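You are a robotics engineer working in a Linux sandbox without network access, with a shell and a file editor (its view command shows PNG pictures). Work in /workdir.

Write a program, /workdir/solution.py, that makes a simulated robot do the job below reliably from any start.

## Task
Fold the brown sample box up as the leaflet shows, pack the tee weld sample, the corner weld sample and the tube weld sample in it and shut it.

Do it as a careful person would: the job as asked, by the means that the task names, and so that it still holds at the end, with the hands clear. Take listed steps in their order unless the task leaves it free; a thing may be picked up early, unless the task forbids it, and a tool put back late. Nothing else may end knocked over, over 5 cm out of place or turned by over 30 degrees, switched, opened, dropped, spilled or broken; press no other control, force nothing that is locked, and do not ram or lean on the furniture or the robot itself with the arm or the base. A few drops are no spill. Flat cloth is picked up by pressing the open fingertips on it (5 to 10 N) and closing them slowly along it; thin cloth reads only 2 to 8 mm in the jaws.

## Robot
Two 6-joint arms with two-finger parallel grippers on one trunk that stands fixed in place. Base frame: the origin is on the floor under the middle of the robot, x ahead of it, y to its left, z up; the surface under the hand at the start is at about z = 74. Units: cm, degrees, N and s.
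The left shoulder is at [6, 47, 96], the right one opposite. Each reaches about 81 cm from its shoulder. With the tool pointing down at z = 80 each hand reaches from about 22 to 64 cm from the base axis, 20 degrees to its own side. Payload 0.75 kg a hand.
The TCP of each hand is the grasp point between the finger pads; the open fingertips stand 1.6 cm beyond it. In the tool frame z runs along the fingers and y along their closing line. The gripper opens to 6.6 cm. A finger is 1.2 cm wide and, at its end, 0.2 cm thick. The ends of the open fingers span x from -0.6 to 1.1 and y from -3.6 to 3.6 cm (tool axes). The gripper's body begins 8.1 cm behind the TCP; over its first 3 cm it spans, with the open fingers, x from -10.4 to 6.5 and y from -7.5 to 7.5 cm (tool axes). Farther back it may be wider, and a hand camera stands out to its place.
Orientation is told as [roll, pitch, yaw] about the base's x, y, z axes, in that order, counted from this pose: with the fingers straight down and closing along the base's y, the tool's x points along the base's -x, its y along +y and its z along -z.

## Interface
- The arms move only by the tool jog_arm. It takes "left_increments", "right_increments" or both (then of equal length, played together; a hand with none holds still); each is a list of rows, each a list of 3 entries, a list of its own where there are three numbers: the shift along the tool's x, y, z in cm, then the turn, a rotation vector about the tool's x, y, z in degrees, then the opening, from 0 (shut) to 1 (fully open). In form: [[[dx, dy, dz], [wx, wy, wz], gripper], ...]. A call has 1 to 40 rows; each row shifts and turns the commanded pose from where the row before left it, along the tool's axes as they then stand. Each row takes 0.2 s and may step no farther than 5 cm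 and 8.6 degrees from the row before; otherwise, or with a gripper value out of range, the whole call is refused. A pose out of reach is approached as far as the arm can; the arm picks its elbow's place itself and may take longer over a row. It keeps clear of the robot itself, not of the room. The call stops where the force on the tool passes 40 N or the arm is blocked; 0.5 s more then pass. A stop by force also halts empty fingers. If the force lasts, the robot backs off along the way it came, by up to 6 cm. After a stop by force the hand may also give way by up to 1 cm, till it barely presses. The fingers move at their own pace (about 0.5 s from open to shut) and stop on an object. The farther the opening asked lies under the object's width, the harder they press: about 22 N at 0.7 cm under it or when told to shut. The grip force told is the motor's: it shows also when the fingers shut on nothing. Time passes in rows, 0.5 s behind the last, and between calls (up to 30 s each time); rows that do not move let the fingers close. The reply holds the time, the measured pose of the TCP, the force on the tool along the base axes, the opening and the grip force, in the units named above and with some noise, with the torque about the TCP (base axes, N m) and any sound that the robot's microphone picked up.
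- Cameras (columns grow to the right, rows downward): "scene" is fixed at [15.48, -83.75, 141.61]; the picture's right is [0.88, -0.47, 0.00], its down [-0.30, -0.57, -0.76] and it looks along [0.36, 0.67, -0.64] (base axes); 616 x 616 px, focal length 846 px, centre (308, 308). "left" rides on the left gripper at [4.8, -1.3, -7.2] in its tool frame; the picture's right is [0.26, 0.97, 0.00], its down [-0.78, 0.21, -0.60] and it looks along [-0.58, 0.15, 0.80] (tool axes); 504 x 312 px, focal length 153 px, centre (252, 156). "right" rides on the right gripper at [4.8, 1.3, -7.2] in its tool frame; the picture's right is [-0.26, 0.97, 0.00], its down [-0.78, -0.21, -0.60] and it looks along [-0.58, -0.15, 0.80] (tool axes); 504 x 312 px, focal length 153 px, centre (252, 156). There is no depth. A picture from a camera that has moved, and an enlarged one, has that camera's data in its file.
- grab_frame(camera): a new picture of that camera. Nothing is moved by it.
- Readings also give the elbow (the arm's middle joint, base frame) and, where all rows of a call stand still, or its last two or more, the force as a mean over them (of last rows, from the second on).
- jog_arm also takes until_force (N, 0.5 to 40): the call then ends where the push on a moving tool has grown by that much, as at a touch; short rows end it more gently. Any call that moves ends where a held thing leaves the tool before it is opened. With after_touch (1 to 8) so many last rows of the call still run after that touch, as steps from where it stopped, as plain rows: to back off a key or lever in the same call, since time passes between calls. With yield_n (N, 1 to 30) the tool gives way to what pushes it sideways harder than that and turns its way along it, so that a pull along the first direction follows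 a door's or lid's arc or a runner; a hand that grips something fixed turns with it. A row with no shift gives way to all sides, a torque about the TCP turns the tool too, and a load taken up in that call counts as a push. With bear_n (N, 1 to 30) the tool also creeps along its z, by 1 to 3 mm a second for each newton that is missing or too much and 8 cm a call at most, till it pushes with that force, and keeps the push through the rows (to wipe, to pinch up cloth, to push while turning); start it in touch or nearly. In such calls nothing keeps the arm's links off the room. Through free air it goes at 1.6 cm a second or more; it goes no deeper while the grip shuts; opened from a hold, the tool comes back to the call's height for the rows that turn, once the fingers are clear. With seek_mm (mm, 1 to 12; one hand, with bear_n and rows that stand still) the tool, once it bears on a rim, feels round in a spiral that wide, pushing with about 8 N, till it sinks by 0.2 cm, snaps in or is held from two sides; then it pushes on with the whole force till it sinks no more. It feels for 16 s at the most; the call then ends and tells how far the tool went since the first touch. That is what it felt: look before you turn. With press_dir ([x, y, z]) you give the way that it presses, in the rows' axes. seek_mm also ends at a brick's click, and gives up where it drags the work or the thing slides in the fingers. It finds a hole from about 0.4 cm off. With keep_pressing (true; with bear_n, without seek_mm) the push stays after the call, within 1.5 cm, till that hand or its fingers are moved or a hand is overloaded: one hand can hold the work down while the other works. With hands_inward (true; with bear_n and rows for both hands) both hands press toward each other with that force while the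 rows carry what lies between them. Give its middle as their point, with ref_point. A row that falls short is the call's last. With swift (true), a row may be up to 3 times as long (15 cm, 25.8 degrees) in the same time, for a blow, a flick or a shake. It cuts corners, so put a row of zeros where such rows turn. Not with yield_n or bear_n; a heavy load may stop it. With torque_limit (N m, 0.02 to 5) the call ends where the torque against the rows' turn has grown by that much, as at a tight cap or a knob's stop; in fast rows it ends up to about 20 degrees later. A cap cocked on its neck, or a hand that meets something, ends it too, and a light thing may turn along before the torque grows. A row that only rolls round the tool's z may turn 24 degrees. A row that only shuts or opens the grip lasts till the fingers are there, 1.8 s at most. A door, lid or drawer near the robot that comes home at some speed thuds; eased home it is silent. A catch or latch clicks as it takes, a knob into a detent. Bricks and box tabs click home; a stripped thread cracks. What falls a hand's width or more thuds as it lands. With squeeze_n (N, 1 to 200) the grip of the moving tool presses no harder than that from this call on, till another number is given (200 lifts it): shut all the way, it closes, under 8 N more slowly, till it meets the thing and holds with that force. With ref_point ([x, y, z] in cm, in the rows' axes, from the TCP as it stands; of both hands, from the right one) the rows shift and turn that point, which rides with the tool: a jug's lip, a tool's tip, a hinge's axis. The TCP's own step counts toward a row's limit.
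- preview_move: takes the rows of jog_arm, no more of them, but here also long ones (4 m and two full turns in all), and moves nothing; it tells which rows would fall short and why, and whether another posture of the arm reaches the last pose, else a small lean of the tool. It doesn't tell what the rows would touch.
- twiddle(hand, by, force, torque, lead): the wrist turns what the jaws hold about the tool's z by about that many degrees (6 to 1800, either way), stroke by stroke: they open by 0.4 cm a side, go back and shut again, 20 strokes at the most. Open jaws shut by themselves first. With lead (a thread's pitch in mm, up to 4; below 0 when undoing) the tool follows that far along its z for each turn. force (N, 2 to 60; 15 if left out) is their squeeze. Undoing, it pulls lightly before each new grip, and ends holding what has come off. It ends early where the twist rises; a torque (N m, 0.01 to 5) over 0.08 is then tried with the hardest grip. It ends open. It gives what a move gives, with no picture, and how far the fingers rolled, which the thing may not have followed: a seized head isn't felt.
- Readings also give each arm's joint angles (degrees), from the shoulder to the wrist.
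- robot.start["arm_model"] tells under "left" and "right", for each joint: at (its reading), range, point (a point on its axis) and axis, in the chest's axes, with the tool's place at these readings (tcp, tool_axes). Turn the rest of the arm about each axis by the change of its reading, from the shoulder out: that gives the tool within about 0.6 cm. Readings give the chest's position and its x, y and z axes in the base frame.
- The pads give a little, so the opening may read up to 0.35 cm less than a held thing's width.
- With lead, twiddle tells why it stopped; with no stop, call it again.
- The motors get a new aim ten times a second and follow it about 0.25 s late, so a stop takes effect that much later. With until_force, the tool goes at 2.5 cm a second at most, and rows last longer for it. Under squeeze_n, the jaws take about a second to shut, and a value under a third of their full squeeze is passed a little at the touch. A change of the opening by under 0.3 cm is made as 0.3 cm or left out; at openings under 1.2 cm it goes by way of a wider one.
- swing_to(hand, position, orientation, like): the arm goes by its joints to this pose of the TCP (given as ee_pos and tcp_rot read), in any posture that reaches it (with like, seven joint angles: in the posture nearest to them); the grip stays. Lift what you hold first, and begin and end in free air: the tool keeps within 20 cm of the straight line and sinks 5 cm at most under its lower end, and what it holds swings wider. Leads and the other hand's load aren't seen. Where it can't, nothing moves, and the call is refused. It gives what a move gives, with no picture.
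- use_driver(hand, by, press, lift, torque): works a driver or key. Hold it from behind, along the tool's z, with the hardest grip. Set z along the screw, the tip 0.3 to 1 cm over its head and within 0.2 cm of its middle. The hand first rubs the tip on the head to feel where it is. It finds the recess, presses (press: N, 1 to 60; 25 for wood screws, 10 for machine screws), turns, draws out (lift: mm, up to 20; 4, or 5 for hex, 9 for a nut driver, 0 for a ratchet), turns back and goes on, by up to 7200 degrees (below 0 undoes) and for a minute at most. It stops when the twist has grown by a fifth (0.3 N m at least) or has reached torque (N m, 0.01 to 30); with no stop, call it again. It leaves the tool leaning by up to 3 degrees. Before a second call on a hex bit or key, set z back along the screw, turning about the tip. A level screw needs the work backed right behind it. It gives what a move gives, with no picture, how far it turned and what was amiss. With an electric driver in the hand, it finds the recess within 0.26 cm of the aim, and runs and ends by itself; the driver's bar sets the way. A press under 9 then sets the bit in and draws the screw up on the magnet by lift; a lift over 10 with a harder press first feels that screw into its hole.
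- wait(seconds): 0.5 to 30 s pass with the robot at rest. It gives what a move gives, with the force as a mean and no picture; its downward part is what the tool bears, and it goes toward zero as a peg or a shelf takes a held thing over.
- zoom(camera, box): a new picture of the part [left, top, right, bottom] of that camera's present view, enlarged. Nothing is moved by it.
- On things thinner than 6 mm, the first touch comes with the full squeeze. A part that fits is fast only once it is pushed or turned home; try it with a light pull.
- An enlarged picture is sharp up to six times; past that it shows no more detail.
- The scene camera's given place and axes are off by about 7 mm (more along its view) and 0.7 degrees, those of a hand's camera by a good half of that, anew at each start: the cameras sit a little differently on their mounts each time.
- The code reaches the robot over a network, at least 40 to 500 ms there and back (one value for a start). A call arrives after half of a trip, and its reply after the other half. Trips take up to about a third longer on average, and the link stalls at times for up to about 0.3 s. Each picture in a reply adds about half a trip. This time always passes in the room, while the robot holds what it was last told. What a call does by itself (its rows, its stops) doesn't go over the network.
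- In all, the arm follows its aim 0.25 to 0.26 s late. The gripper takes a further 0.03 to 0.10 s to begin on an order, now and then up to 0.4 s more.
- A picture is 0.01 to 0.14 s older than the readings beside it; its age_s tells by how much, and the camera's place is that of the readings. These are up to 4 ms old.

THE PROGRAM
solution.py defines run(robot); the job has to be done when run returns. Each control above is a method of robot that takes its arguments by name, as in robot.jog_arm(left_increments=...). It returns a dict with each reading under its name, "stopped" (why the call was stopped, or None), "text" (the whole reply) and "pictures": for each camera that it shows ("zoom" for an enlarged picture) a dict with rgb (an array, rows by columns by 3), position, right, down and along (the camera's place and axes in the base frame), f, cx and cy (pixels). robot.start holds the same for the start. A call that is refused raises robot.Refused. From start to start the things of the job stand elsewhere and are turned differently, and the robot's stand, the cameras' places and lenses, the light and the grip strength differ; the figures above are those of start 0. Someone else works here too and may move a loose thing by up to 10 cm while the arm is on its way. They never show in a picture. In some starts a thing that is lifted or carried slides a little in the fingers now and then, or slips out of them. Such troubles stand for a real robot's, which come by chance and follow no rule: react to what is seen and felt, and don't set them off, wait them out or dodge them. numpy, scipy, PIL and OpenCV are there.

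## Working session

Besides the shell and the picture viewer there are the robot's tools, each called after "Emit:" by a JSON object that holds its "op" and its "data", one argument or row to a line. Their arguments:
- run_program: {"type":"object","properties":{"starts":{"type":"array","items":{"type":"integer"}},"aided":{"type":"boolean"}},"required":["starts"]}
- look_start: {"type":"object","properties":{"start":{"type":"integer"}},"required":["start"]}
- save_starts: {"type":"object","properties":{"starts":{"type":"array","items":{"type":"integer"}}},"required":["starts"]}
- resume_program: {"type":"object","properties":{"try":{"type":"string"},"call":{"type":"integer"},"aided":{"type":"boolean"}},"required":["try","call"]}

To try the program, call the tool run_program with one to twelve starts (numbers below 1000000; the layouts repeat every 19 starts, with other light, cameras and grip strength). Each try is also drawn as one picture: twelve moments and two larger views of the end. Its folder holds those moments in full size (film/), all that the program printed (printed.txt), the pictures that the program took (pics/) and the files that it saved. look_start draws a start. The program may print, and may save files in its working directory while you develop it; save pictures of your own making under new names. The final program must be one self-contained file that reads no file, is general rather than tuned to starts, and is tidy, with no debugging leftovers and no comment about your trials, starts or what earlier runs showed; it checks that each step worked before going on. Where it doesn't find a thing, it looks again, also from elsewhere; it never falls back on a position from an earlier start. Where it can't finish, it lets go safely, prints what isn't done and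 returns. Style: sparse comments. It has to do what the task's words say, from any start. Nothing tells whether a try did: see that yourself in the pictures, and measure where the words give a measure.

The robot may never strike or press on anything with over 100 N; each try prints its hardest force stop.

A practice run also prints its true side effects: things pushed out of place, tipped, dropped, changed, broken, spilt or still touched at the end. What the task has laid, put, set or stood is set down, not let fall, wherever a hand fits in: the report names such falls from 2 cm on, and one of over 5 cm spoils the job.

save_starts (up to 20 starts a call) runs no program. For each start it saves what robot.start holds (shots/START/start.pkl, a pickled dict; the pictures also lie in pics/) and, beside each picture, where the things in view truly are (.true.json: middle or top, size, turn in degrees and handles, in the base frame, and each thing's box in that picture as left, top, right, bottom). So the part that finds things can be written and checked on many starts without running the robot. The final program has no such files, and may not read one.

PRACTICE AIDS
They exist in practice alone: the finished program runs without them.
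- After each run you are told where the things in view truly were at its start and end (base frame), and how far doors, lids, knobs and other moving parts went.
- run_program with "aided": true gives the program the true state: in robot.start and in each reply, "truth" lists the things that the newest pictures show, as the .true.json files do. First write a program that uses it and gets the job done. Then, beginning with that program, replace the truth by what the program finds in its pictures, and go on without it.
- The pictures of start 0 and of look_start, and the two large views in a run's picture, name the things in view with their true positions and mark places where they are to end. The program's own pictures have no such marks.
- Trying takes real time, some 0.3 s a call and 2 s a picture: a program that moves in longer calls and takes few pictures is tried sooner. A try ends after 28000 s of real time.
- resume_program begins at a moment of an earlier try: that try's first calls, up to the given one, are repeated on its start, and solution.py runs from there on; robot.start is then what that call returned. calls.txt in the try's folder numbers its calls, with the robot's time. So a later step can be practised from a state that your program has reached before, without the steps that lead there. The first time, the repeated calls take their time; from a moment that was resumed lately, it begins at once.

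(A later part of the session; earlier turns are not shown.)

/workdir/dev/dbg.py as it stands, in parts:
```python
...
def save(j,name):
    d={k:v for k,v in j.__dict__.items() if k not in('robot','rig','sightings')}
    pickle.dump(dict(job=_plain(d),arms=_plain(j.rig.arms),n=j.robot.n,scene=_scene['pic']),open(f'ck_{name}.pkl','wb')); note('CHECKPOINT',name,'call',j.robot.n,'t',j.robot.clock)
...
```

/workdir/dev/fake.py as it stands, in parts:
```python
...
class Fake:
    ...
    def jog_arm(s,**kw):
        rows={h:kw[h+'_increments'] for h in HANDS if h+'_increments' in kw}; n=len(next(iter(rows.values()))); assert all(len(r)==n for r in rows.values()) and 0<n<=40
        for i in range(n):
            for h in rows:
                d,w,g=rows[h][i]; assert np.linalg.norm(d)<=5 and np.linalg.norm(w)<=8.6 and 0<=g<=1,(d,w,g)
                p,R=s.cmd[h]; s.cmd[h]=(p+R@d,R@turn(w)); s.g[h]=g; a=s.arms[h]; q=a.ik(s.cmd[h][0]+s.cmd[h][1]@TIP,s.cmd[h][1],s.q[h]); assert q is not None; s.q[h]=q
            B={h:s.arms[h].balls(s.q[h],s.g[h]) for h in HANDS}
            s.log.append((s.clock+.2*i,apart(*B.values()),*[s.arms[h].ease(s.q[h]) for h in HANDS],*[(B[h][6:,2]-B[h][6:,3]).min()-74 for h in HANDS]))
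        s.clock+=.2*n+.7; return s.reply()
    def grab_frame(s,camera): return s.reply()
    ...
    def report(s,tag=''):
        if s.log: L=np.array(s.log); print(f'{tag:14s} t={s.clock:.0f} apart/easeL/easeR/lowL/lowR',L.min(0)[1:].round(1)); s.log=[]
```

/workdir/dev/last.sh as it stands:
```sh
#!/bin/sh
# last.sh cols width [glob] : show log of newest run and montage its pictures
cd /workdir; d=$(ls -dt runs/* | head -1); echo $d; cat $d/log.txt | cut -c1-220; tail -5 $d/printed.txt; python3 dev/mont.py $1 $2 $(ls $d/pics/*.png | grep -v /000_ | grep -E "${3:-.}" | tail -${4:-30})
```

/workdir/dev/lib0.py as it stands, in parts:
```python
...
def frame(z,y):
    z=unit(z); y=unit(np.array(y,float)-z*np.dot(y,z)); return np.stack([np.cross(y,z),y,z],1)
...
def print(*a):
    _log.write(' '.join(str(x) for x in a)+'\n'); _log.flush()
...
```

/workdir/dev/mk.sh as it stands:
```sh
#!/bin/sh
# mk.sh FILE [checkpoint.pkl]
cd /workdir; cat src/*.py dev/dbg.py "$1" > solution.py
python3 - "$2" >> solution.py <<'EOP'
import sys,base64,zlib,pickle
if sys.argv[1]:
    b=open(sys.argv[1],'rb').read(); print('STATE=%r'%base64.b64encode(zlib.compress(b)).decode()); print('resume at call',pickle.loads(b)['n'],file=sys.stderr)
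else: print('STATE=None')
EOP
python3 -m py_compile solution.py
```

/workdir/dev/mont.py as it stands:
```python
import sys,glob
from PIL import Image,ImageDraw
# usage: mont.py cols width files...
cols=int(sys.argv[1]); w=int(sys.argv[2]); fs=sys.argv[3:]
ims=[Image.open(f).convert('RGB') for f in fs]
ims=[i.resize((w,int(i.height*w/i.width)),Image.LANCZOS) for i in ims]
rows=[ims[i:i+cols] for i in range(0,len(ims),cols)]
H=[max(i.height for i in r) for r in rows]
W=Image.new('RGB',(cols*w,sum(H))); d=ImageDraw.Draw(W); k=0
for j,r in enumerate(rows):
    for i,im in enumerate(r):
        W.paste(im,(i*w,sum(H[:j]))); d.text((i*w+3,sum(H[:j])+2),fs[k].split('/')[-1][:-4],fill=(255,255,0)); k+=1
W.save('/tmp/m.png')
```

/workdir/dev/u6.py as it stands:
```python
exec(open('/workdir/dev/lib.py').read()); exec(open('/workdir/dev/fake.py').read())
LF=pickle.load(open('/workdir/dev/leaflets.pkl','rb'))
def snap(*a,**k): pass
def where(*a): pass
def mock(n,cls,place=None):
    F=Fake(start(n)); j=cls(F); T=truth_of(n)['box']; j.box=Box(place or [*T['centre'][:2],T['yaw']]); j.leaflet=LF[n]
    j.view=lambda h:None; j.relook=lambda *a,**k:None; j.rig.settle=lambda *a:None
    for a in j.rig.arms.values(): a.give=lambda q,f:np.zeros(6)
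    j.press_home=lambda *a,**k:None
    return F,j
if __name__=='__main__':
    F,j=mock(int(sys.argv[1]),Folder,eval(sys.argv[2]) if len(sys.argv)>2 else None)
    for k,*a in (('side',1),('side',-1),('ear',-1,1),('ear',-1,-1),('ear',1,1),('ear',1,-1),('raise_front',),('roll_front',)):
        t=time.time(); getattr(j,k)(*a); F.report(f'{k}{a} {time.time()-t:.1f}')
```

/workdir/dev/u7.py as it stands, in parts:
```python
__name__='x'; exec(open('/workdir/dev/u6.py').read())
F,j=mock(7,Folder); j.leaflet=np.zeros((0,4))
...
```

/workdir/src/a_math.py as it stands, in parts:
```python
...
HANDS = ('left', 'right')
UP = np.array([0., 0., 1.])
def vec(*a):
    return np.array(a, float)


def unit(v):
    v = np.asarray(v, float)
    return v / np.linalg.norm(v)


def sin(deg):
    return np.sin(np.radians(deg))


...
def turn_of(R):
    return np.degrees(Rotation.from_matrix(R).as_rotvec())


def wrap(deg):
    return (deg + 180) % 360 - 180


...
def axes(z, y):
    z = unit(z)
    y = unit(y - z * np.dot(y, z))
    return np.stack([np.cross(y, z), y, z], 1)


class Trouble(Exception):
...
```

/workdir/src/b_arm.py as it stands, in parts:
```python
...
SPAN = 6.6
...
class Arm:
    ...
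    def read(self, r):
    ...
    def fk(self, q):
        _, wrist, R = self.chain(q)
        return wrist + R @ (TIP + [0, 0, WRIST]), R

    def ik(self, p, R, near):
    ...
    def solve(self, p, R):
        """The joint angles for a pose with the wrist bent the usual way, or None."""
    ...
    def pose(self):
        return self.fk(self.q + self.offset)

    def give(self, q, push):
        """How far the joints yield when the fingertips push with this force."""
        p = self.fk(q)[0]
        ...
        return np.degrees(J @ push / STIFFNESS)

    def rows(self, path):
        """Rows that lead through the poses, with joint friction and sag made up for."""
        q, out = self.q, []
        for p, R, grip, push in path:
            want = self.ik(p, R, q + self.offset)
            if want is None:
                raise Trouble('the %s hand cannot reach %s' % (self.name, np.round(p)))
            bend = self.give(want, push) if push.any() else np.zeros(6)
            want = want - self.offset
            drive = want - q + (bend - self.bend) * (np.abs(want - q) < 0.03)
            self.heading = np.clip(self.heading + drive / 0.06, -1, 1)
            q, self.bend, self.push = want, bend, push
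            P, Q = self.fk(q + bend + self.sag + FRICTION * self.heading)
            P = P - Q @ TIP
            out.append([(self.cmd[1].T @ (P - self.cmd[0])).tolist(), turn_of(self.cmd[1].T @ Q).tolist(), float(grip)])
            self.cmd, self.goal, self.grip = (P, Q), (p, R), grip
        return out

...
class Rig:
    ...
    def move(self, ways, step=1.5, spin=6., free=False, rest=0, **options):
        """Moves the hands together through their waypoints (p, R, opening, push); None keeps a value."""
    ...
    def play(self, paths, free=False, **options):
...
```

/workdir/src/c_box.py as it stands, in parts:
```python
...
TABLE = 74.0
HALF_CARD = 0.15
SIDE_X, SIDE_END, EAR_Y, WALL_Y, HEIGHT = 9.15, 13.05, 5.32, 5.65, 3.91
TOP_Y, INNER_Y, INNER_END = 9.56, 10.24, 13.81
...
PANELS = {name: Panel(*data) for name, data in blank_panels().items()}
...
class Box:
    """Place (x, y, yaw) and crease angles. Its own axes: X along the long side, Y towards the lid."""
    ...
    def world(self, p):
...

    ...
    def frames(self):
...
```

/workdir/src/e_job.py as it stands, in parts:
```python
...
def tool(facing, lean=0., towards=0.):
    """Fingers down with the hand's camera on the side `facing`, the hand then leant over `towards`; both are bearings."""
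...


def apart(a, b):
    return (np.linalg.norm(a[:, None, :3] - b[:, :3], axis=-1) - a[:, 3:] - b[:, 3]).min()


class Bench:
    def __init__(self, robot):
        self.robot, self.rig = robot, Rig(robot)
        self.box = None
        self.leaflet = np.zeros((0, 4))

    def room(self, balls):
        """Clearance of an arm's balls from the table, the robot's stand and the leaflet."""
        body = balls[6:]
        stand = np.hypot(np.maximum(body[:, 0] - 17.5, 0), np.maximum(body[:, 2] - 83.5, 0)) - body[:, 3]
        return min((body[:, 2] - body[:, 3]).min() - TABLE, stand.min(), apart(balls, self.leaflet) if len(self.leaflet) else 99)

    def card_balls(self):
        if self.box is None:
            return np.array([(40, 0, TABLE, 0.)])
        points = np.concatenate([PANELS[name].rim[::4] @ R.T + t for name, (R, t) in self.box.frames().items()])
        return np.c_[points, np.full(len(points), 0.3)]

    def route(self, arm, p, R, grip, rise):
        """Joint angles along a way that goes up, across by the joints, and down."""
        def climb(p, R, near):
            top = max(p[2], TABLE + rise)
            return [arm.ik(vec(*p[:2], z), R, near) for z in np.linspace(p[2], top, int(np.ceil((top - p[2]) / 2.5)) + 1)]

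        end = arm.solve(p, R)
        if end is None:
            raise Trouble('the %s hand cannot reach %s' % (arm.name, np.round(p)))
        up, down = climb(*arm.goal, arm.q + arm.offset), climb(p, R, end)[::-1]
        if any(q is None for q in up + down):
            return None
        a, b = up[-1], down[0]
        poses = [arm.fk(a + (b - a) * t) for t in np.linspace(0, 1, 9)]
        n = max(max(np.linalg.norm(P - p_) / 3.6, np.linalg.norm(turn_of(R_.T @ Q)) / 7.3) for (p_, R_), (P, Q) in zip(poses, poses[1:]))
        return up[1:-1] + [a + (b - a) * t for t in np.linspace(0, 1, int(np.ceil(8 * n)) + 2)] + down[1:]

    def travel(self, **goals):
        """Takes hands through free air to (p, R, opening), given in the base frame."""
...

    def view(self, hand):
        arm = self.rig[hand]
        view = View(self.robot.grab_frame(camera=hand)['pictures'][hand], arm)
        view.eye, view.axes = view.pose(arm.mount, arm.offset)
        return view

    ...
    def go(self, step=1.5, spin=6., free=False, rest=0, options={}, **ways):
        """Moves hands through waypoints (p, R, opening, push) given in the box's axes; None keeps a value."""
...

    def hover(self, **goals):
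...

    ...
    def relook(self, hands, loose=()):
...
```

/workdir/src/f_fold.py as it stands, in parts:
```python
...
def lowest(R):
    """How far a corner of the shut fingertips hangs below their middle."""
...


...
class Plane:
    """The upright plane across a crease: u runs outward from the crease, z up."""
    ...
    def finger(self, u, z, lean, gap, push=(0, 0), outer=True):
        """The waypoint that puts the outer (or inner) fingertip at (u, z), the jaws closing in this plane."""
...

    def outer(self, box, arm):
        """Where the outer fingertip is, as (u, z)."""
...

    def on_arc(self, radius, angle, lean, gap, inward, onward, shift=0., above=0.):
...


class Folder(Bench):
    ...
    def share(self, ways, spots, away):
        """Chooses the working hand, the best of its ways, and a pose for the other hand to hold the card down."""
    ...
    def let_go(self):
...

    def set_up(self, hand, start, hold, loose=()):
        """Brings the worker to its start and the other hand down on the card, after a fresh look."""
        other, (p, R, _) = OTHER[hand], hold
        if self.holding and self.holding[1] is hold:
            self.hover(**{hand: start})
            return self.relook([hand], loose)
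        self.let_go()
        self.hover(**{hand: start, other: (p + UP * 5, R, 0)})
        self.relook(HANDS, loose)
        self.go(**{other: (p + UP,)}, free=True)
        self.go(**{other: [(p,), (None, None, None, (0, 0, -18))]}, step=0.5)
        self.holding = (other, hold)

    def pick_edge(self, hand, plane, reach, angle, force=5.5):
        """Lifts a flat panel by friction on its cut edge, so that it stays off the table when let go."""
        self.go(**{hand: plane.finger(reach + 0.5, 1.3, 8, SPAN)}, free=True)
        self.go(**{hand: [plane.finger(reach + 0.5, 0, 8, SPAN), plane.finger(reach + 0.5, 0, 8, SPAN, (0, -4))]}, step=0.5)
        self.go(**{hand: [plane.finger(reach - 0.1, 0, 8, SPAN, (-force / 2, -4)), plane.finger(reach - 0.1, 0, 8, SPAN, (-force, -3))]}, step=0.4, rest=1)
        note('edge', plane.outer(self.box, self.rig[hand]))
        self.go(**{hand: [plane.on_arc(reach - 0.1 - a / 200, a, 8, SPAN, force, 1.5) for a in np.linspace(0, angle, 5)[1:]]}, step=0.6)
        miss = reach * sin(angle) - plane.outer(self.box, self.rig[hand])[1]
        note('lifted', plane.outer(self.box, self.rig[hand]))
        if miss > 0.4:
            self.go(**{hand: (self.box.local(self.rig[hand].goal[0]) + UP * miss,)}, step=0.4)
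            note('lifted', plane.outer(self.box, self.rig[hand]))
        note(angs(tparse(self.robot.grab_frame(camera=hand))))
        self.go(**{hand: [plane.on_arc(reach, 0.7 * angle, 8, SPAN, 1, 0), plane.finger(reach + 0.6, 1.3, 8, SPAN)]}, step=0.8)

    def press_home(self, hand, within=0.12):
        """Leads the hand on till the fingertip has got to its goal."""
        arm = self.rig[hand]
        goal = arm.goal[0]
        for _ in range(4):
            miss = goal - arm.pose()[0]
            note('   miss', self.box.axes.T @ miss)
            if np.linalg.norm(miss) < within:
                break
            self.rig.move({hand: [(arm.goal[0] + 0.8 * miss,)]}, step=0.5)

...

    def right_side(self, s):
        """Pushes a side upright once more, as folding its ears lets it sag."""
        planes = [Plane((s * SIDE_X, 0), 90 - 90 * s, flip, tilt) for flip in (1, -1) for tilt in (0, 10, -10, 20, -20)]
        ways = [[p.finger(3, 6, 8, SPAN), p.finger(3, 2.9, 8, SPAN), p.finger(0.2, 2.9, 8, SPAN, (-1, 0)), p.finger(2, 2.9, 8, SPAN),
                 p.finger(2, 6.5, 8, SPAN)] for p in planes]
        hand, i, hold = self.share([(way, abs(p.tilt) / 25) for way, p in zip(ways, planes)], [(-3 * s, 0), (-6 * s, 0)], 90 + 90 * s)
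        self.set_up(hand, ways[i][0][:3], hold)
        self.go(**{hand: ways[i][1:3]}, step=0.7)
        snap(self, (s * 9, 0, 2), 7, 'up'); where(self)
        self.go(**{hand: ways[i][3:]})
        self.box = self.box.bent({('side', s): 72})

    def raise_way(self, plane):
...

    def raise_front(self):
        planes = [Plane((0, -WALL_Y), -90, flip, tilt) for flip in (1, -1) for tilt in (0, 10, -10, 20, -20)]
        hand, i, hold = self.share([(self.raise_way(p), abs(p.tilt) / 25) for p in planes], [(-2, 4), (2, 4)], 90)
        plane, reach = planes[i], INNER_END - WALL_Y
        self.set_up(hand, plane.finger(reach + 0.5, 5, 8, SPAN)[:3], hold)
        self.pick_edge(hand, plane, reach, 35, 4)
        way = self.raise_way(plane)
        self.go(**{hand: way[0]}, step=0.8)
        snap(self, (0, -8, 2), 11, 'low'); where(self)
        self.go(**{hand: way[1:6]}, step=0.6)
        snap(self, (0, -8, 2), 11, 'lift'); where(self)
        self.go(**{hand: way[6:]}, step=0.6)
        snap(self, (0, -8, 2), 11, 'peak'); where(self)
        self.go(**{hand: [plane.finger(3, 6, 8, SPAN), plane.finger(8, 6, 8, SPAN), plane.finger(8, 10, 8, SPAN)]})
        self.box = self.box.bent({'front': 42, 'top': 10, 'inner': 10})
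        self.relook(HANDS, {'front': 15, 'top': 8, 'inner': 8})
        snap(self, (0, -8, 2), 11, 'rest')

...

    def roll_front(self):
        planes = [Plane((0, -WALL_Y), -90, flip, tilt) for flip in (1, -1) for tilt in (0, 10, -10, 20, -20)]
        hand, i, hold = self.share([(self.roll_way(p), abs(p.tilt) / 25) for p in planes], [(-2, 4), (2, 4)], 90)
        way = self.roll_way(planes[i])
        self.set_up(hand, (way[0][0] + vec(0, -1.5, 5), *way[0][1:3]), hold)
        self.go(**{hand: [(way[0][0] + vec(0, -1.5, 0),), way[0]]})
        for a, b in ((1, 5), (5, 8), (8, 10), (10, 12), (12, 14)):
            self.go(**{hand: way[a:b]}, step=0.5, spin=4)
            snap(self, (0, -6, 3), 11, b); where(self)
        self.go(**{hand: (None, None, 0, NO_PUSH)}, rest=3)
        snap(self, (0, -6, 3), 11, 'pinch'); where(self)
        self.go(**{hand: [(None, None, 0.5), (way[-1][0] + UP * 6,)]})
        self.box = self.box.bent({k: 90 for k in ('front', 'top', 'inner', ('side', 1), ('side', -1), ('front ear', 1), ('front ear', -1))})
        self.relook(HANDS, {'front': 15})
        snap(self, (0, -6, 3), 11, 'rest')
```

View /tmp/m.png

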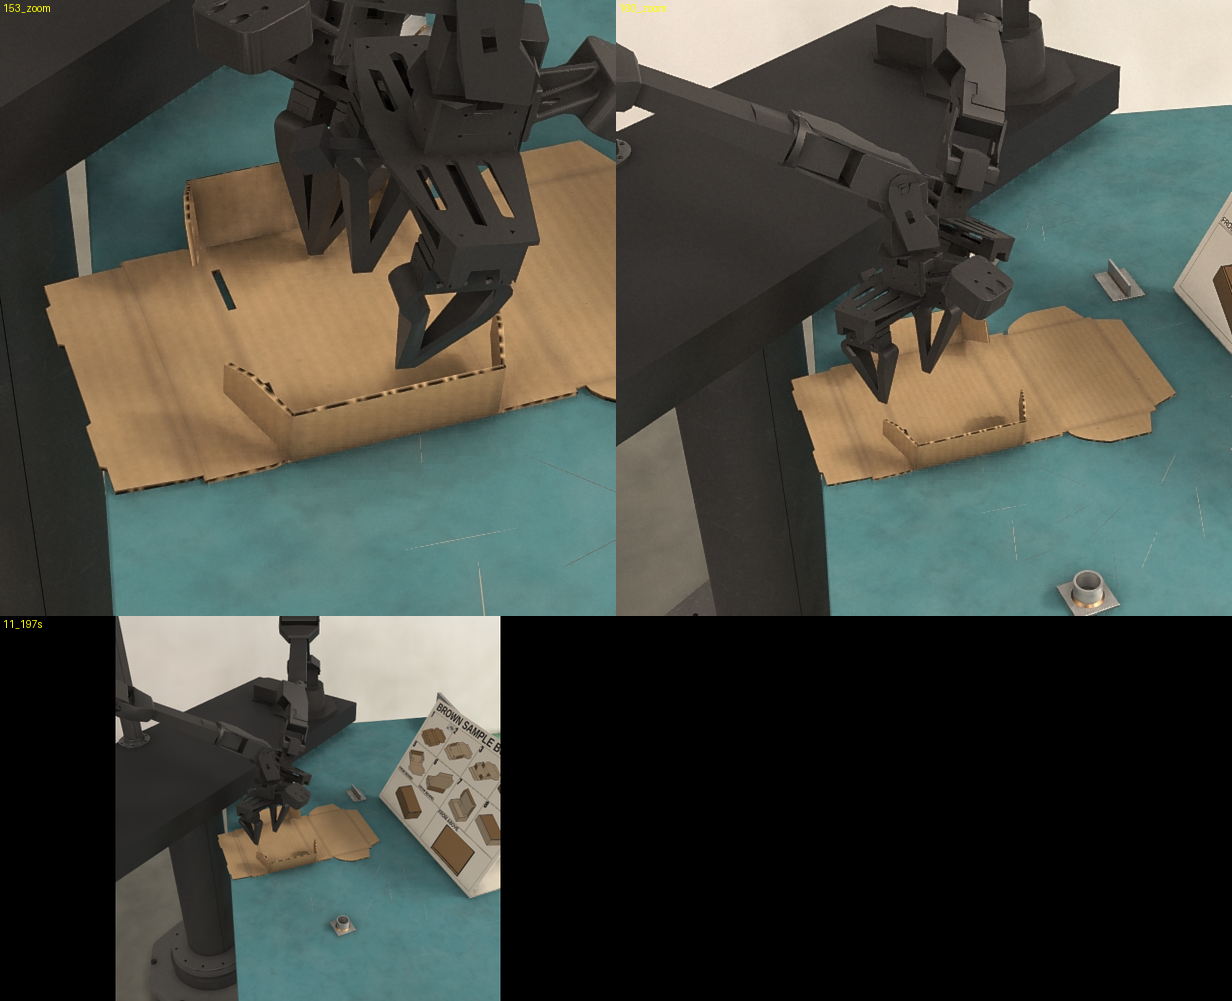

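```bash
cd /workdir && python3 - <<'EOF'
s=open('src/e_job.py').read()
a=s.index("def apart"); b=s.index("    def view(self")
s=s[:a]+'''def apart(a, b):
    """The least gap between two sets of balls, over any leading axes."""
    far = (a[..., :3]**2).sum(-1)[..., None] + (b[..., :3]**2).sum(-1)[..., None, :] - 2 * a[..., :3] @ b[..., :3].swapaxes(-1, -2)
    return (np.sqrt(np.maximum(far, 0)) - a[..., 3:] - b[..., None, :, 3]).min((-1, -2))


def in_step(free):
    """The quickest way through a table of which steps of two routes may be held at once, or None."""
    ways = {(0, 0): [(0, 0)]}
    for i, j in np.argwhere(free):
        before = [ways[k] for k in ((i - 1, j - 1), (i - 1, j), (i, j - 1)) if k in ways]
        if before:
            ways[i, j] = min(before, key=len) + [(i, j)]
    return ways.get((free.shape[0] - 1, free.shape[1] - 1))


class Bench:
    def __init__(self, robot):
        self.robot, self.rig = robot, Rig(robot)
        self.box = None
        self.leaflet = np.zeros((0, 4))

    def room(self, balls):
        """Clearance of an arm's balls from the table, the robot's stand and the leaflet."""
        body = balls[..., 6:, :]
        stand = np.hypot(np.maximum(body[..., 0] - 17.5, 0), np.maximum(body[..., 2] - 83.5, 0))
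        gap = (np.minimum(stand, body[..., 2] - TABLE) - body[..., 3]).min(-1)
        return np.minimum(gap, apart(balls, self.leaflet)) if len(self.leaflet) else gap

    def card_balls(self):
        if self.box is None:
            return np.array([(40, 0, TABLE, 0.)])
        points = np.concatenate([PANELS[name].rim[::4] @ R.T + t for name, (R, t) in self.box.frames().items()])
        return np.c_[points, np.full(len(points), 0.3)]

    def route(self, arm, p, R, rise, back):
        """Joint angles along a way that goes up and out to the arm's own side, across by the joints, and back down."""
        def leg(p, R, near):
            top = vec(*p[:2], max(p[2], TABLE + rise))
            return [arm.ik(point, R, near) for point in [p] + [top] * int(top[2] > p[2]) + [top + vec(0, arm.side * back, 0)] * (back > 0)]

        end = arm.solve(p, R)
        if end is None:
            raise Trouble('the %s hand cannot reach %s' % (arm.name, np.round(p)))
        knots = leg(*arm.goal, arm.q + arm.offset) + leg(p, R, end)[::-1]
        if any(q is None for q in knots):
            return None
        route = knots[:1]
        for a, b in zip(knots, knots[1:]):
            poses = [arm.fk(a + (b - a) * t) for t in np.linspace(0, 1, 5)]
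            n = max(max(np.linalg.norm(P - p_) / 4, np.linalg.norm(turn_of(R_.T @ Q)) / 14) for (p_, R_), (P, Q) in zip(poses, poses[1:]))
            route += [a + (b - a) * t for t in np.linspace(0, 1, int(np.ceil(4 * n)) + 1)[1:]]
        return route

    def routes(self, hand, goal, card):
        """A hand's routes that keep clear of the room and the card, with the arm's balls along them."""
        arm, found = self.rig[hand], []
        if goal is None:
            return [([None], arm.balls(arm.q + arm.offset, arm.grip)[None])]
        for back in (0, 7, 15):
            clear = []
            for rise in (0, 7, 10, 14, 19, 25):
                route = self.route(arm, *goal[:2], rise, back)
                if route is not None and len(clear) < 2:
                    balls = np.array([arm.balls(q, max(arm.grip, goal[2])) for q in route])
                    gaps = np.c_[self.room(balls) - 1, apart(balls, card) - 1, balls[:, 0, 2] - TABLE - 5]
                    if (gaps > np.minimum(np.minimum(gaps[0], gaps[-1]), 0.5) - 0.4).all():
                        clear.append((route, balls))
            found += clear
        return found

    def travel(self, **goals):
        """Takes hands through free air to (p, R, opening), given in the base frame."""
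        card, best = self.card_balls(), None
        pairs = product(*[self.routes(h, goals.get(h), card) for h in HANDS])
        for (left, a), (right, b) in sorted(pairs, key=lambda pair: max(len(route) for route, _ in pair)):
            if best is None or max(len(left), len(right)) < len(best):
                gaps = apart(a[:, None], b)
                steps = in_step(gaps > min(2.5, gaps[0, 0] - 0.3, gaps[-1, -1] - 0.3))
                if steps and (best is None or len(steps) < len(best)):
                    best = [{'left': left[i], 'right': right[j]} for i, j in steps]
        if best is None:
            raise Trouble('there is no free way for the hands')
        self.rig.play({h: [(*self.rig[h].fk(step[h]), goals[h][2], np.zeros(3)) for step in best[1:] or best] for h in goals}, free=True, swift=True)

'''+s[b:]
open('src/e_job.py','w').write(s)

s=open('src/f_fold.py').read()
s=s.replace('''        if self.holding and self.holding[1] is hold:
            self.hover(**{hand: start})
            return self.relook([hand], loose)
''','''        if self.holding and self.holding[1] is hold:
            try:
                self.hover(**{hand: start})
                return self.relook([hand], loose)
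            except Trouble:
                pass
''')
s+='''
    def slide(self, target, spots, press=6, rub=2.5):
        """Drags the blank to a place with fingertips pressed on it at spots {hand: (x, y)}."""
        start = self.box
        change = np.r_[target[:2] - start.place[:2], wrap(target[2] - start.place[2])]
        boxes = [Box(start.place + change * t) for t in np.linspace(0, 1, 9)]
        ways = {}
        for h, spot in spots.items():
            arm = self.rig[h]
            R = tool(0, 20, 90 * arm.side + 20 * arm.side)
            points = [box.world((*spot, 2 * HALF_CARD + lowest(R))) for box in boxes]
            ways[h] = [(p, R, 0, rub * unit(b - a) - press * UP) for p, a, b in zip(points, points[:1] + points, points[1:2] + points[1:])]
        self.travel(**{h: (way[0][0] + UP * 5, *way[0][1:3]) for h, way in ways.items()})
        self.rig.move({h: [(way[0][0] + UP,)] for h, way in ways.items()}, free=True)
        self.rig.move({h: [way[0][:3], (None, None, None, -press * UP)] for h, way in ways.items()}, step=0.5)
        snap(self, tag='down'); where(self)
        self.rig.move(ways, step=0.8)
        snap(self, tag='slid'); where(self)
        for _ in range(3):
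            misses = {h: (way[-1][0] - self.rig[h].pose()[0]) * [1, 1, 0] for h, way in ways.items()}
            note(misses)
            if max(map(np.linalg.norm, misses.values())) < 0.5:
                break
            self.rig.move({h: [(self.rig[h].goal[0] + miss,)] for h, miss in misses.items()}, step=0.8)
        self.rig.move({h: [(self.rig[h].pose()[0], None, None, -press * UP), (self.rig[h].pose()[0] + UP, None, None, np.zeros(3)),
                           (self.rig[h].pose()[0] + UP * 6,)] for h in ways})
        self.box = Box(target, start.angles)
        self.relook(HANDS)
        snap(self, tag='up'); note(self.box.place)
'''
open('src/f_fold.py','w').write(s)
EOF
cat > /tmp/a.py <<'EOF'
__name__='x'; exec(open('/workdir/dev/u6.py').read())
s=open('/workdir/dev/fake.py').read().replace("assert np.linalg.norm(d)<=5 and np.linalg.norm(w)<=8.6","k=3 if kw.get('swift') else 1; assert np.linalg.norm(d)<=5*k and np.linalg.norm(w)<=8.6*k")
open('/workdir/dev/fake.py','w').write(s); exec(s)
def angs(*a): return ''
def tparse(*a): return ''
def note(*a):
    if a[0]=='share': print(*a)
F,j=mock(8,Folder,(36.3,-4.4,-35))
for k,*a in (('slide',vec(41,-2,-30),{'left':(-6,2),'right':(6,-2)}),('side',1),('side',-1),('ear',-1,1),('ear',-1,-1),('right_side',-1),('ear',1,1),('ear',1,-1),('right_side',1),('raise_front',),('roll_front',)):
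    t=time.time(); getattr(j,k)(*a); F.report(f'{k}{a[:2]} {time.time()-t:.1f}')
EOF
python3 /tmp/a.py
```

```text
Traceback (most recent call last):
  File "/tmp/a.py", line 10, in <module>
    t=time.time(); getattr(j,k)(*a); F.report(f'{k}{a[:2]} {time.time()-t:.1f}')
                   ~~~~~~~~~~~~^^^^
  File "/workdir/src/f_fold.py", line 292, in slide
    snap(self, tag='up'); note(self.box.place)
                          ~~~~^^^^^^^^^^^^^^^^
  File "/tmp/a.py", line 7, in note
    if a[0]=='share': print(*a)
       ^^^^^^^^^^^^^
ValueError: The truth value of an array with more than one element is ambiguous. Use a.any() or a.all()
```

```bash
cd /workdir && sed -i "s/if a\[0\]=='share'/if str(a[0])=='share'/" /tmp/a.py && python3 /tmp/a.py && cp /tmp/a.py dev/u8.py; cat > dev/f3.py <<'EOF'
@guard
def run(j):
    j.let_go(); j.slide(vec(41,-1,-30),{'left':(-4,3),'right':(5,-2)}); save(j,'slid')
    j.raise_front(); save(j,'raised'); j.roll_front(); save(j,'rolled')
EOF
dev/mk.sh dev/f3.py runs/032_start8/ck_ears.pkl
```

```text
slide[array([ 41.,  -2., -30.]), {'left': (-6, 2), 'right': (6, -2)}] 0.2 t=11 apart/easeL/easeR/lowL/lowR [ 3.2 15.6 14.8  6.6  6.6]
share right 3 margin 2.9296673265722433 hold [-6.    0.    0.62] [0.   0.64 0.77] [ 0.    0.77 -0.64]
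side[1] 0.5    t=35 apart/easeL/easeR/lowL/lowR [ 2.7 17.4 16.1  3.   6.7]
share left 0 margin 2.1501878614660663 hold [3.   0.   0.62] [ 0.56 -0.32  0.77] [ 0.12 -0.88 -0.45]
side[-1] 0.5   t=62 apart/easeL/easeR/lowL/lowR [ 2.5 18.3  8.7  3.4  3.9]
share left 2 margin 2.1934463578971517 hold [3.   0.   0.62] [ 0.56 -0.32  0.77] [ 0.12 -0.88 -0.45]
ear[-1, 1] 0.5 t=72 apart/easeL/easeR/lowL/lowR [ 2.9 14.6  8.7  9.2  3.9]
share left 37 margin 2.1934463578971517 hold [3.   0.   0.62] [ 0.56 -0.32  0.77] [ 0.12 -0.88 -0.45]
ear[-1, -1] 0.5 t=83 apart/easeL/easeR/lowL/lowR [ 3.1 12.6  8.7  9.3  3.9]
share left 0 margin 2.1934463578971517 hold [3.   0.   0.62] [ 0.56 -0.32  0.77] [ 0.12 -0.88 -0.45]
right_side[-1] 0.2 t=90 apart/easeL/easeR/lowL/lowR [ 4.  20.   8.7  9.9  3.9]Traceback (most recent call last):
  File "/tmp/a.py", line 10, in <module>
    t=time.time(); getattr(j,k)(*a); F.report(f'{k}{a[:2]} {time.time()-t:.1f}')
                   ~~~~~~~~~~~~^^^^
  File "/workdir/src/f_fold.py", line 183, in ear
    hand, i, hold = self.share(ways, [(-3 * s, 0), (-6 * s, 0)], 90 + 90 * s)
                    ~~~~~~~~~~^^^^^^^^^^^^^^^^^^^^^^^^^^^^^^^^^^^^^^^^^^^^^^^
  File "/workdir/src/f_fold.py", line 86, in share
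    raise Trouble('the hands cannot both get at the box')
x.Trouble: the hands cannot both get at the box
resume at call 123
```

Emit:
{"op": "resume_program", "data": {
  "try": "032_start8",
  "call": 123,
  "aided": true
}}

```text
start 8: the program ran to its end; ended at 264 s after 58 calls; force stops 0; side effects: lab box is still touched; picture: runs/035_start8/film.png
truly, at the start (base frame, cm): brown sample box middle [36.2, -3.8, 74.1], turned -35.0 degrees; tee weld sample middle [39.6, 24.8, 75.0], turned -35.0 degrees; brown sample box inside top [36.3, -3.6, 74.3], turned -35.0 degrees; corner weld sample middle [23.7, 20.0, 75.0], turned 99.0 degrees; tube weld sample middle [62.7, -18.0, 75.0], turned 59.0 degrees; brown sample box right front ear middle [40.7, -16.5, 74.1], turned to -0.0 degrees (shut 90.0, open 0.0); brown sample box right side middle [45.2, -10.2, 74.1], turned to 0.0 degrees (shut 90.0, open 0.0); brown sample box wall top middle [30.4, -11.8, 74.1], turned to -0.0 degrees (shut 90.0, open 0.0); brown sample box front wall middle [31.7, -10.0, 74.1], turned to -0.0 degrees (shut 90.0, open 0.0); brown sample box inner wall middle [29.1, -13.7, 74.1], turned to -0.0 degrees (shut 90.0, open 0.0); brown sample box right back ear middle [49.6, -4.0, 74.1], turned to 0.0 degrees (shut 90.0, open 0.0); brown sample box left lid wing middle [36.6, 14.3, 74.1], turned to 0.0 degrees (shut 90.0, open 0.0); brown sample box left back ear middle [31.5, 8.8, 74.1], turned to 0.0 degrees (shut 90.0, open 0.0); brown sample box back wall middle [40.6, 2.5, 74.1], turned to -0.0 degrees (shut 90.0, open 0.0); brown sample box left front ear middle [22.6, -3.7, 74.1], turned to -0.0 degrees (shut 90.0, open 0.0); brown sample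 box left side middle [27.1, 2.7, 74.1], turned to 0.0 degrees (shut 90.0, open 0.0)
truly, at the end (base frame, cm): brown sample box middle [41.2, 0.5, 74.1], turned -32.0 degrees; brown sample box inside top [41.3, 0.6, 74.3], turned -32.0 degrees; tube weld sample middle [62.7, -18.0, 75.0], turned 59.0 degrees; brown sample box back wall middle [45.2, 7.0, 74.1], turned to 0.3 degrees (shut 90.0, open 0.0); brown sample box right back ear middle [50.8, 1.5, 76.6], turned to 73.3 degrees (shut 90.0, open 0.0); brown sample box front wall middle [37.1, -6.0, 74.2], turned to 0.5 degrees (shut 90.0, open 0.0); brown sample box right front ear middle [44.2, -8.9, 76.6], turned to 65.3 degrees (shut 90.0, open 0.0); brown sample box right side middle [49.4, -4.6, 76.0], turned to 74.1 degrees (shut 90.0, open 0.0); brown sample box wall top middle [35.9, -7.9, 74.2], turned to 1.0 degrees (shut 90.0, open 0.0); brown sample box lid middle [49.0, 13.0, 74.2], turned to -0.2 degrees (shut 90.0, open 0.0); brown sample box left back ear middle [37.6, 9.9, 76.8], turned to 70.4 degrees (shut 90.0, open 0.0); brown sample box left front ear middle [31.5, -0.4, 76.9], turned to 76.2 degrees (shut 90.0, open 0.0); brown sample box inner wall middle [34.7, -9.8, 74.3], turned to 1.2 degrees (shut 90.0, open 0.0); brown sample box right lid wing middle [57.7, 7.8, 74.2], turned to -0.0 degrees (shut 90.0, open 0.0); brown sample box left side middle [32.8, 5.8, 75.9], turned to 66.2 degrees (shut 90.0, open 0.0); brown sample box left lid wing middle [40.5, 18.5, 74.2], turned to 0.0 degrees (shut 90.0, open 0.0)
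truly, parts that move: brown sample box right front ear turns from 90 (shut) to 0 (open) degrees: -0 at the start, -0 to 65.6 on the way, 65.3 at the end; brown sample box right side turns from 90 (shut) to 0 (open) degrees: 0 at the start, 0 to 74.3 on the way, 74.1 at the end; brown sample box wall top turns from 90 (shut) to 0 (open) degrees: -0 at the start, -0 to 1.1 on the way, 1 at the end; brown sample box front wall turns from 90 (shut) to 0 (open) degrees: -0 at the start, -0 to 0.5 on the way, 0.5 at the end; brown sample box inner wall turns from 90 (shut) to 0 (open) degrees: -0 at the start, -0 to 1.2 on the way, 1.2 at the end; brown sample box right back ear turns from 90 (shut) to 0 (open) degrees: 0 at the start, 0 to 73.6 on the way, 73.3 at the end; brown sample box left lid wing turns from 90 (shut) to 0 (open) degrees: 0 at the start, 0 to 0 on the way, 0 at the end; brown sample box left back ear turns from 90 (shut) to 0 (open) degrees: 0 at the start, 0 to 70.8 on the way, 70.4 at the end
```

```bash
cd /workdir && dev/last.sh 4 480 zoom 12
```

```text
runs/035_start8
SNAP 128 t=196.8 down ls=66 rs=74 lfe=77 rfe=66 lbe=71 rbe=74 box=[36.2, -4.1, 74.1] yaw -35.0 tilt 0
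   l [-4.21  3.    0.39] want [-4.    3.    0.42] F [ 1.21 -0.49 10.2 ] g 0.0 r [ 5.03 -2.14  0.31] want [ 5.   -2.    0.42] F [-0.12  4.32  6.1 ] g 0.0
SNAP 130 t=201.1 slid ls=66 rs=74 lfe=76 rfe=65 lbe=71 rbe=73 box=[41.8, 0.1, 74.1] yaw -35.0 tilt 0
   l [-2.06 10.09  0.36] want [-2.2   8.55  0.42] F [-10.06   0.71   7.3 ] g 0.0 r [7.55 4.27 0.31] want [7.22 4.4  0.42] F [ -3.55 -15.75  10.  ] g 0.0
{'left': array([-1.01, -1.18,  0.  ]), 'right': array([-0.19,  0.3 ,  0.  ])}
{'left': array([-1.09, -1.09,  0.  ]), 'right': array([-0.23,  0.25,  0.  ])}
{'left': array([-1.15, -0.48,  0.  ]), 'right': array([-0.24,  0.23,  0.  ])}
relook ('left', 'right') [-0.2   0.32 -2.78] 136 10 {}
SNAP 137 t=206.8 up ls=66 rs=74 lfe=76 rfe=65 lbe=70 rbe=73 box=[41.1, -0.2, 74.2] yaw -32.0 tilt 0
[ 40.8   -0.68 -32.78]
CHECKPOINT slid call 137 t 206.8
share right 6 margin 2.42 hold [-2.    4.    0.62] [0.   0.64 0.77] [-0.71  0.54 -0.45]
relook ('left', 'right') [-0.12 -0.06  0.19] 93 13 {}
edge [7.8  0.23]
lifted [5.86 4.59]
ls=66 rs=74 lfe=76 rfe=65 lbe=70 rbe=73 wt=1 iw=1 box=[41.1, 0.2, 74.1] yaw -32.0 tilt 0
SNAP 150 t=226.7 low ls=66 rs=74 lfe=76 rfe=65 lbe=70 rbe=73 wt=1 iw=1 box=[41.1, 0.2, 74.1] yaw -32.0 tilt 0
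   l [-2.14  4.4   0.33] want [-2.    4.    0.62] F [ 1.79 -6.33 27.7 ] g 0.0 r [ -0.16 -11.23   0.64] want [  0.   -11.04   0.66] F [-0.32 -9.34  3.8 ] g 6.59
SNAP 152 t=230.1 lift ls=66 rs=74 lfe=76 rfe=65 lbe=70 rbe=73 wt=1 iw=1 box=[41.1, 0.2, 74.1] yaw -32.0 tilt 0
   l [-2.14  4.41  0.33] want [-2.    4.    0.62] F [ 2.78 -5.46 27.6 ] g 0.0 r [-0.11 -7.76  4.94] want [-0.   -8.03  4.83] F [  0.2  -12.57   2.2 ] g 6.59
SNAP 154 t=233.8 peak ls=66 rs=74 lfe=76 rfe=65 lbe=70 rbe=73 wt=1 iw=1 box=[41.1, 0.2, 74.1] yaw -32.0 tilt 0
   l [-2.16  4.43  0.33] want [-2.    4.    0.62] F [ 1.69 -5.8  27.  ] g 0.0 r [-0.23 -1.14  6.35] want [-0.   -1.38  6.36] F [  0.64 -17.52   1.1 ] g 6.59
relook ('left', 'right') [0.14 0.24 0.3 ] 69 26 {'front': 15, 'top': 7, 'inner': 8}
SNAP 158 t=236.6 rest ls=66 rs=74 lfe=76 rfe=65 lbe=70 rbe=73 wt=1 iw=1 box=[41.1, 0.2, 74.1] yaw -32.0 tilt 0
CHECKPOINT raised call 158 t 236.6
share right 9 margin 3 hold [2.   4.   0.62] [-0.32  0.56  0.77] [-0.88  0.12 -0.45]
relook ('left', 'right') [0.17 0.19 0.02] 100 74 {}
SNAP 167 t=251.9 5 rs=74 lfe=76 rfe=65 lbe=70 rbe=73 wt=1 iw=1 box=[41.2, 0.5, 74.1] yaw -32.0 tilt 0
   l [1.86 4.41 0.37] want [2.   4.   0.62] F [ 4.6  -2.42 20.2 ] g 0.0 r [-0.01 -7.67  5.83] want [-0.   -7.55  5.81] F [-2.69 -9.98  3.2 ] g 4.29
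SNAP 169 t=254.4 8 rs=74 lfe=76 rfe=65 lbe=70 rbe=73 wt=1 iw=1 box=[41.2, 0.5, 74.1] yaw -32.0 tilt 0
   l [1.85 4.42 0.37] want [2.   4.   0.62] F [ 5.1  -2.46 21.9 ] g 0.0 r [ 0.01 -4.94  4.01] want [ 0.   -4.67  4.48] F [-2.69 -9.03  4.  ] g 3.7
SNAP 171 t=256.7 10 ls=66 rs=74 lfe=76 rfe=65 lbe=70 rbe=73 wt=1 iw=1 box=[41.2, 0.5, 74.1] yaw -32.0 tilt 0
   l [1.84 4.43 0.37] want [2.   4.   0.62] F [ 4.2  -2.91 21.  ] g 0.0 r [-0.01 -4.85  2.57] want [ 0.   -4.34  3.27] F [ -3.36 -12.65   3.9 ] g 3.08
SNAP 173 t=258.5 12 ls=66 rs=74 lfe=76 rfe=65 lbe=70 rbe=73 wt=1 iw=1 box=[41.2, 0.5, 74.1] yaw -32.0 tilt 0
   l [1.84 4.43 0.37] want [2.   4.   0.62] F [ 4.2  -3.85 22.2 ] g 0.0 r [ 0.07 -5.04  1.74] want [ 0.   -4.76  2.21] F [ -2.27 -14.56   2.2 ] g 2.08
SNAP 175 t=259.8 14 ls=66 rs=74 lfe=76 rfe=65 lbe=70 rbe=73 wt=1 iw=1 box=[41.2, 0.5, 74.1] yaw -32.0 tilt 0
   l [1.83 4.44 0.37] want [2.   4.   0.62] F [ 3.84 -1.95 21.7 ] g 0.0 r [-0.16 -5.25  1.59] want [ 0.   -5.21  1.76] F [ -2.92 -16.16   2.3 ] g 0.86
SNAP 177 t=261.4 pinch ls=66 rs=74 lfe=76 rfe=65 lbe=70 rbe=73 wt=1 iw=1 box=[41.2, 0.5, 74.1] yaw -32.0 tilt 0
   l [1.83 4.43 0.37] want [2.   4.   0.62] F [ 5.39 -3.1  21.4 ] g 0.0 r [-0.13 -5.16  1.75] want [ 0.   -5.21  1.76] F [ 0.42  3.46 -2.3 ] g 0.0
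relook ('left', 'right') [-0.29 -0.31  0.87] 24 89 {'front': 91}
SNAP 181 t=263.2 rest rs=74 lfe=76 rfe=65 lbe=70 rbe=73 wt=1 iw=1 box=[41.2, 0.5, 74.1] yaw -32.0 tilt 0
CHECKPOINT rolled call 181 t 263.2
```

```bash
cd /workdir && python3 - <<'EOF'
s=open('src/b_arm.py').read()
s=s.replace('''    def rows(self, path):''','''    def spring(self, push):
        """How far this push would move the fingertips if nothing stood against it."""
        q = self.q + self.offset
        return (self.fk(q + 0.1 * self.give(q, push))[0] - self.fk(q)[0]) * 10

    def rows(self, path):''')
open('src/b_arm.py','w').write(s)
s=open('src/f_fold.py').read()
a=s.index("    def pick_edge"); b=s.index("    def press_home")
s=s[:a]+'''    def pick_edge(self, hand, plane, reach, angle, force=5.):
        """Lifts a flat panel by friction on its cut edge, so that it stays off the table when let go."""
        arm, gap = self.rig[hand], 0.4
        self.go(**{hand: plane.finger(reach + gap, 1.3, 8, SPAN)}, free=True)
        self.go(**{hand: plane.finger(reach + gap, -0.7, 8, SPAN)}, step=0.5)
        note('down', plane.outer(self.box, arm))
        rise = arm.spring(-force * self.box.axes @ plane.out)[2]
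        way = [plane.finger(reach - 0.2, z - rise, 8, SPAN, (-force, 0)) for z in (-0.7, -0.7, -0.5, -0.3, -0.15, 0, 0.15, 0.35)]
        way += [plane.on_arc(reach - 0.2 - a / 150, a, 8, SPAN, force, 4 / reach) for a in np.linspace(0, angle, 5)[1:]]
        self.go(**{hand: way}, step=0.6)
        miss = reach * sin(angle) - plane.outer(self.box, arm)[1]
        note('lifted', plane.outer(self.box, arm), 'rise', rise, 'soft', arm.spring(-self.box.axes @ plane.out) @ self.box.axes)
        note(angs(tparse(self.robot.grab_frame(camera=hand))))
        self.go(**{hand: [plane.on_arc(reach, 0.7 * angle, 8, SPAN, 1, 0), plane.finger(reach + 0.6, 1.3, 8, SPAN)]}, step=0.8)

'''+s[b:]
open('src/f_fold.py','w').write(s)
EOF
cat > dev/f3.py <<'EOF'
@guard
def run(j):
    planes = [Plane((0, -WALL_Y), -90, flip, tilt) for flip in (1, -1) for tilt in (0, 10, -10, 20, -20)]
    hand, i, hold = j.share([(j.raise_way(p), abs(p.tilt) / 25) for p in planes], [(-2, 4), (2, 4)], 90)
    plane, reach = planes[i], INNER_END - WALL_Y
    j.set_up(hand, plane.finger(reach + 0.5, 5, 8, SPAN)[:3], hold)
    for force,tilt,x,ang in ((4,10,0,10),(3,10,0,10),(4,0,0,10),(2,0,0,10),(5,0,2,10),(4,20,0,10),(4,10,0,32)):
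        plane=Plane((x,-WALL_Y),-90,plane.flip,tilt)
        j.pick_edge(hand,plane,reach,ang,force)
        j.go(**{hand:plane.finger(reach + 0.5, 5, 8, SPAN)}); j.relook(HANDS)
    snap(j)
EOF
dev/mk.sh dev/f3.py runs/035_start8/ck_slid.pkl
```

```text
resume at call 137
```

Emit:
{"op": "resume_program", "data": {
  "try": "035_start8",
  "call": 137,
  "aided": true
}}

```text
start 8: the program ran to its end; ended at 220 s after 9 calls; force stops 1, the hardest at 40 N; side effects: lab box is still touched; picture: runs/036_start8/film.png
truly, at the start (base frame, cm): brown sample box middle [36.2, -3.8, 74.1], turned -35.0 degrees; tee weld sample middle [39.6, 24.8, 75.0], turned -35.0 degrees; brown sample box inside top [36.3, -3.6, 74.3], turned -35.0 degrees; corner weld sample middle [23.7, 20.0, 75.0], turned 99.0 degrees; tube weld sample middle [62.7, -18.0, 75.0], turned 59.0 degrees; brown sample box right front ear middle [40.7, -16.5, 74.1], turned to -0.0 degrees (shut 90.0, open 0.0); brown sample box right side middle [45.2, -10.2, 74.1], turned to 0.0 degrees (shut 90.0, open 0.0); brown sample box wall top middle [30.4, -11.8, 74.1], turned to -0.0 degrees (shut 90.0, open 0.0); brown sample box front wall middle [31.7, -10.0, 74.1], turned to -0.0 degrees (shut 90.0, open 0.0); brown sample box inner wall middle [29.1, -13.7, 74.1], turned to -0.0 degrees (shut 90.0, open 0.0); brown sample box right back ear middle [49.6, -4.0, 74.1], turned to 0.0 degrees (shut 90.0, open 0.0); brown sample box left lid wing middle [36.6, 14.3, 74.1], turned to 0.0 degrees (shut 90.0, open 0.0); brown sample box left back ear middle [31.5, 8.8, 74.1], turned to 0.0 degrees (shut 90.0, open 0.0); brown sample box back wall middle [40.6, 2.5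, 74.1], turned to -0.0 degrees (shut 90.0, open 0.0); brown sample box left front ear middle [22.6, -3.7, 74.1], turned to -0.0 degrees (shut 90.0, open 0.0); brown sample box left side middle [27.1, 2.7, 74.1], turned to 0.0 degrees (shut 90.0, open 0.0)
truly, at the end (base frame, cm): brown sample box middle [41.1, 0.0, 74.1], turned -32.0 degrees; tee weld sample middle [39.6, 24.8, 75.0], turned -35.0 degrees; brown sample box inside top [41.2, 0.1, 74.3], turned -32.0 degrees; corner weld sample middle [23.7, 20.0, 75.0], turned 99.0 degrees; tube weld sample middle [62.7, -18.0, 75.0], turned 59.0 degrees; brown sample box inner wall middle [34.6, -10.3, 74.2], turned to -0.0 degrees (shut 90.0, open 0.0); brown sample box wall top middle [35.8, -8.4, 74.2], turned to -0.0 degrees (shut 90.0, open 0.0); brown sample box back wall middle [45.1, 6.5, 74.2], turned to 0.2 degrees (shut 90.0, open 0.0); brown sample box front wall middle [37.0, -6.5, 74.2], turned to 0.1 degrees (shut 90.0, open 0.0); brown sample box left back ear middle [37.5, 9.4, 76.8], turned to 70.5 degrees (shut 90.0, open 0.0); brown sample box right front ear middle [44.1, -9.4, 76.6], turned to 65.3 degrees (shut 90.0, open 0.0); brown sample box right back ear middle [50.7, 1.0, 76.6], turned to 73.3 degrees (shut 90.0, open 0.0); brown sample box left side middle [32.7, 5.3, 75.9], turned to 66.2 degrees (shut 90.0, open 0.0); brown sample box left front ear middle [31.4, -0.9, 76.9], turned to 76.3 degrees (shut 90.0, open 0.0); brown sample box lid middle [48.9, 12.5, 74.2], turned to -0.0 degrees (shut 90.0, open 0.0); brown sample box right side middle [49.3, -5.2, 76.0], turned to 74.2 degrees (shut 90.0, open 0.0)
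truly, parts that move: brown sample box right front ear turns from 90 (shut) to 0 (open) degrees: -0 at the start, -0 to 65.6 on the way, 65.3 at the end; brown sample box right side turns from 90 (shut) to 0 (open) degrees: 0 at the start, 0 to 74.3 on the way, 74.2 at the end; brown sample box wall top turns from 90 (shut) to 0 (open) degrees: -0 at the start, -0 to -0 on the way, -0 at the end; brown sample box front wall turns from 90 (shut) to 0 (open) degrees: -0 at the start, -0 to 0.1 on the way, 0.1 at the end; brown sample box inner wall turns from 90 (shut) to 0 (open) degrees: -0 at the start, -0 to -0 on the way, -0 at the end; brown sample box right back ear turns from 90 (shut) to 0 (open) degrees: 0 at the start, 0 to 73.6 on the way, 73.3 at the end; brown sample box left lid wing turns from 90 (shut) to 0 (open) degrees: 0 at the start, 0 to 0 on the way, -0 at the end; brown sample box left back ear turns from 90 (shut) to 0 (open) degrees: 0 at the start, 0 to 70.8 on the way, 70.5 at the end
```

```bash
cd /workdir && dev/last.sh 4 480 right 12 | sed 's/ls=.*rbe=[0-9]*//'
```

```text
runs/036_start8
share right 6 margin 2.42 hold [-2.    4.    0.62] [0.   0.64 0.77] [-0.71  0.54 -0.45]
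relook ('left', 'right') [-0.13 -0.04  0.24] 91 9 {}
down [8.52 0.  ]
stopped: stopped in row 3 (right hand): the force on the tool passed its limit at 40 N (the readings are from after the stop); the commanded pose is now the measured one
TROUBLE a hand was stopped
SNAP 146 t=219.9   box=[41.1, 0.0, 74.1] yaw -32.0 tilt 0
   l [-2.02  4.19  0.39] want [-2.02  4.19  0.39] F [-4.63  0.37  2.7 ] g 0.0 r [ -0.02 -10.91   0.46] want [ -0.02 -10.91   0.46] F [0.2  7.13 2.9 ] g 6.59
```

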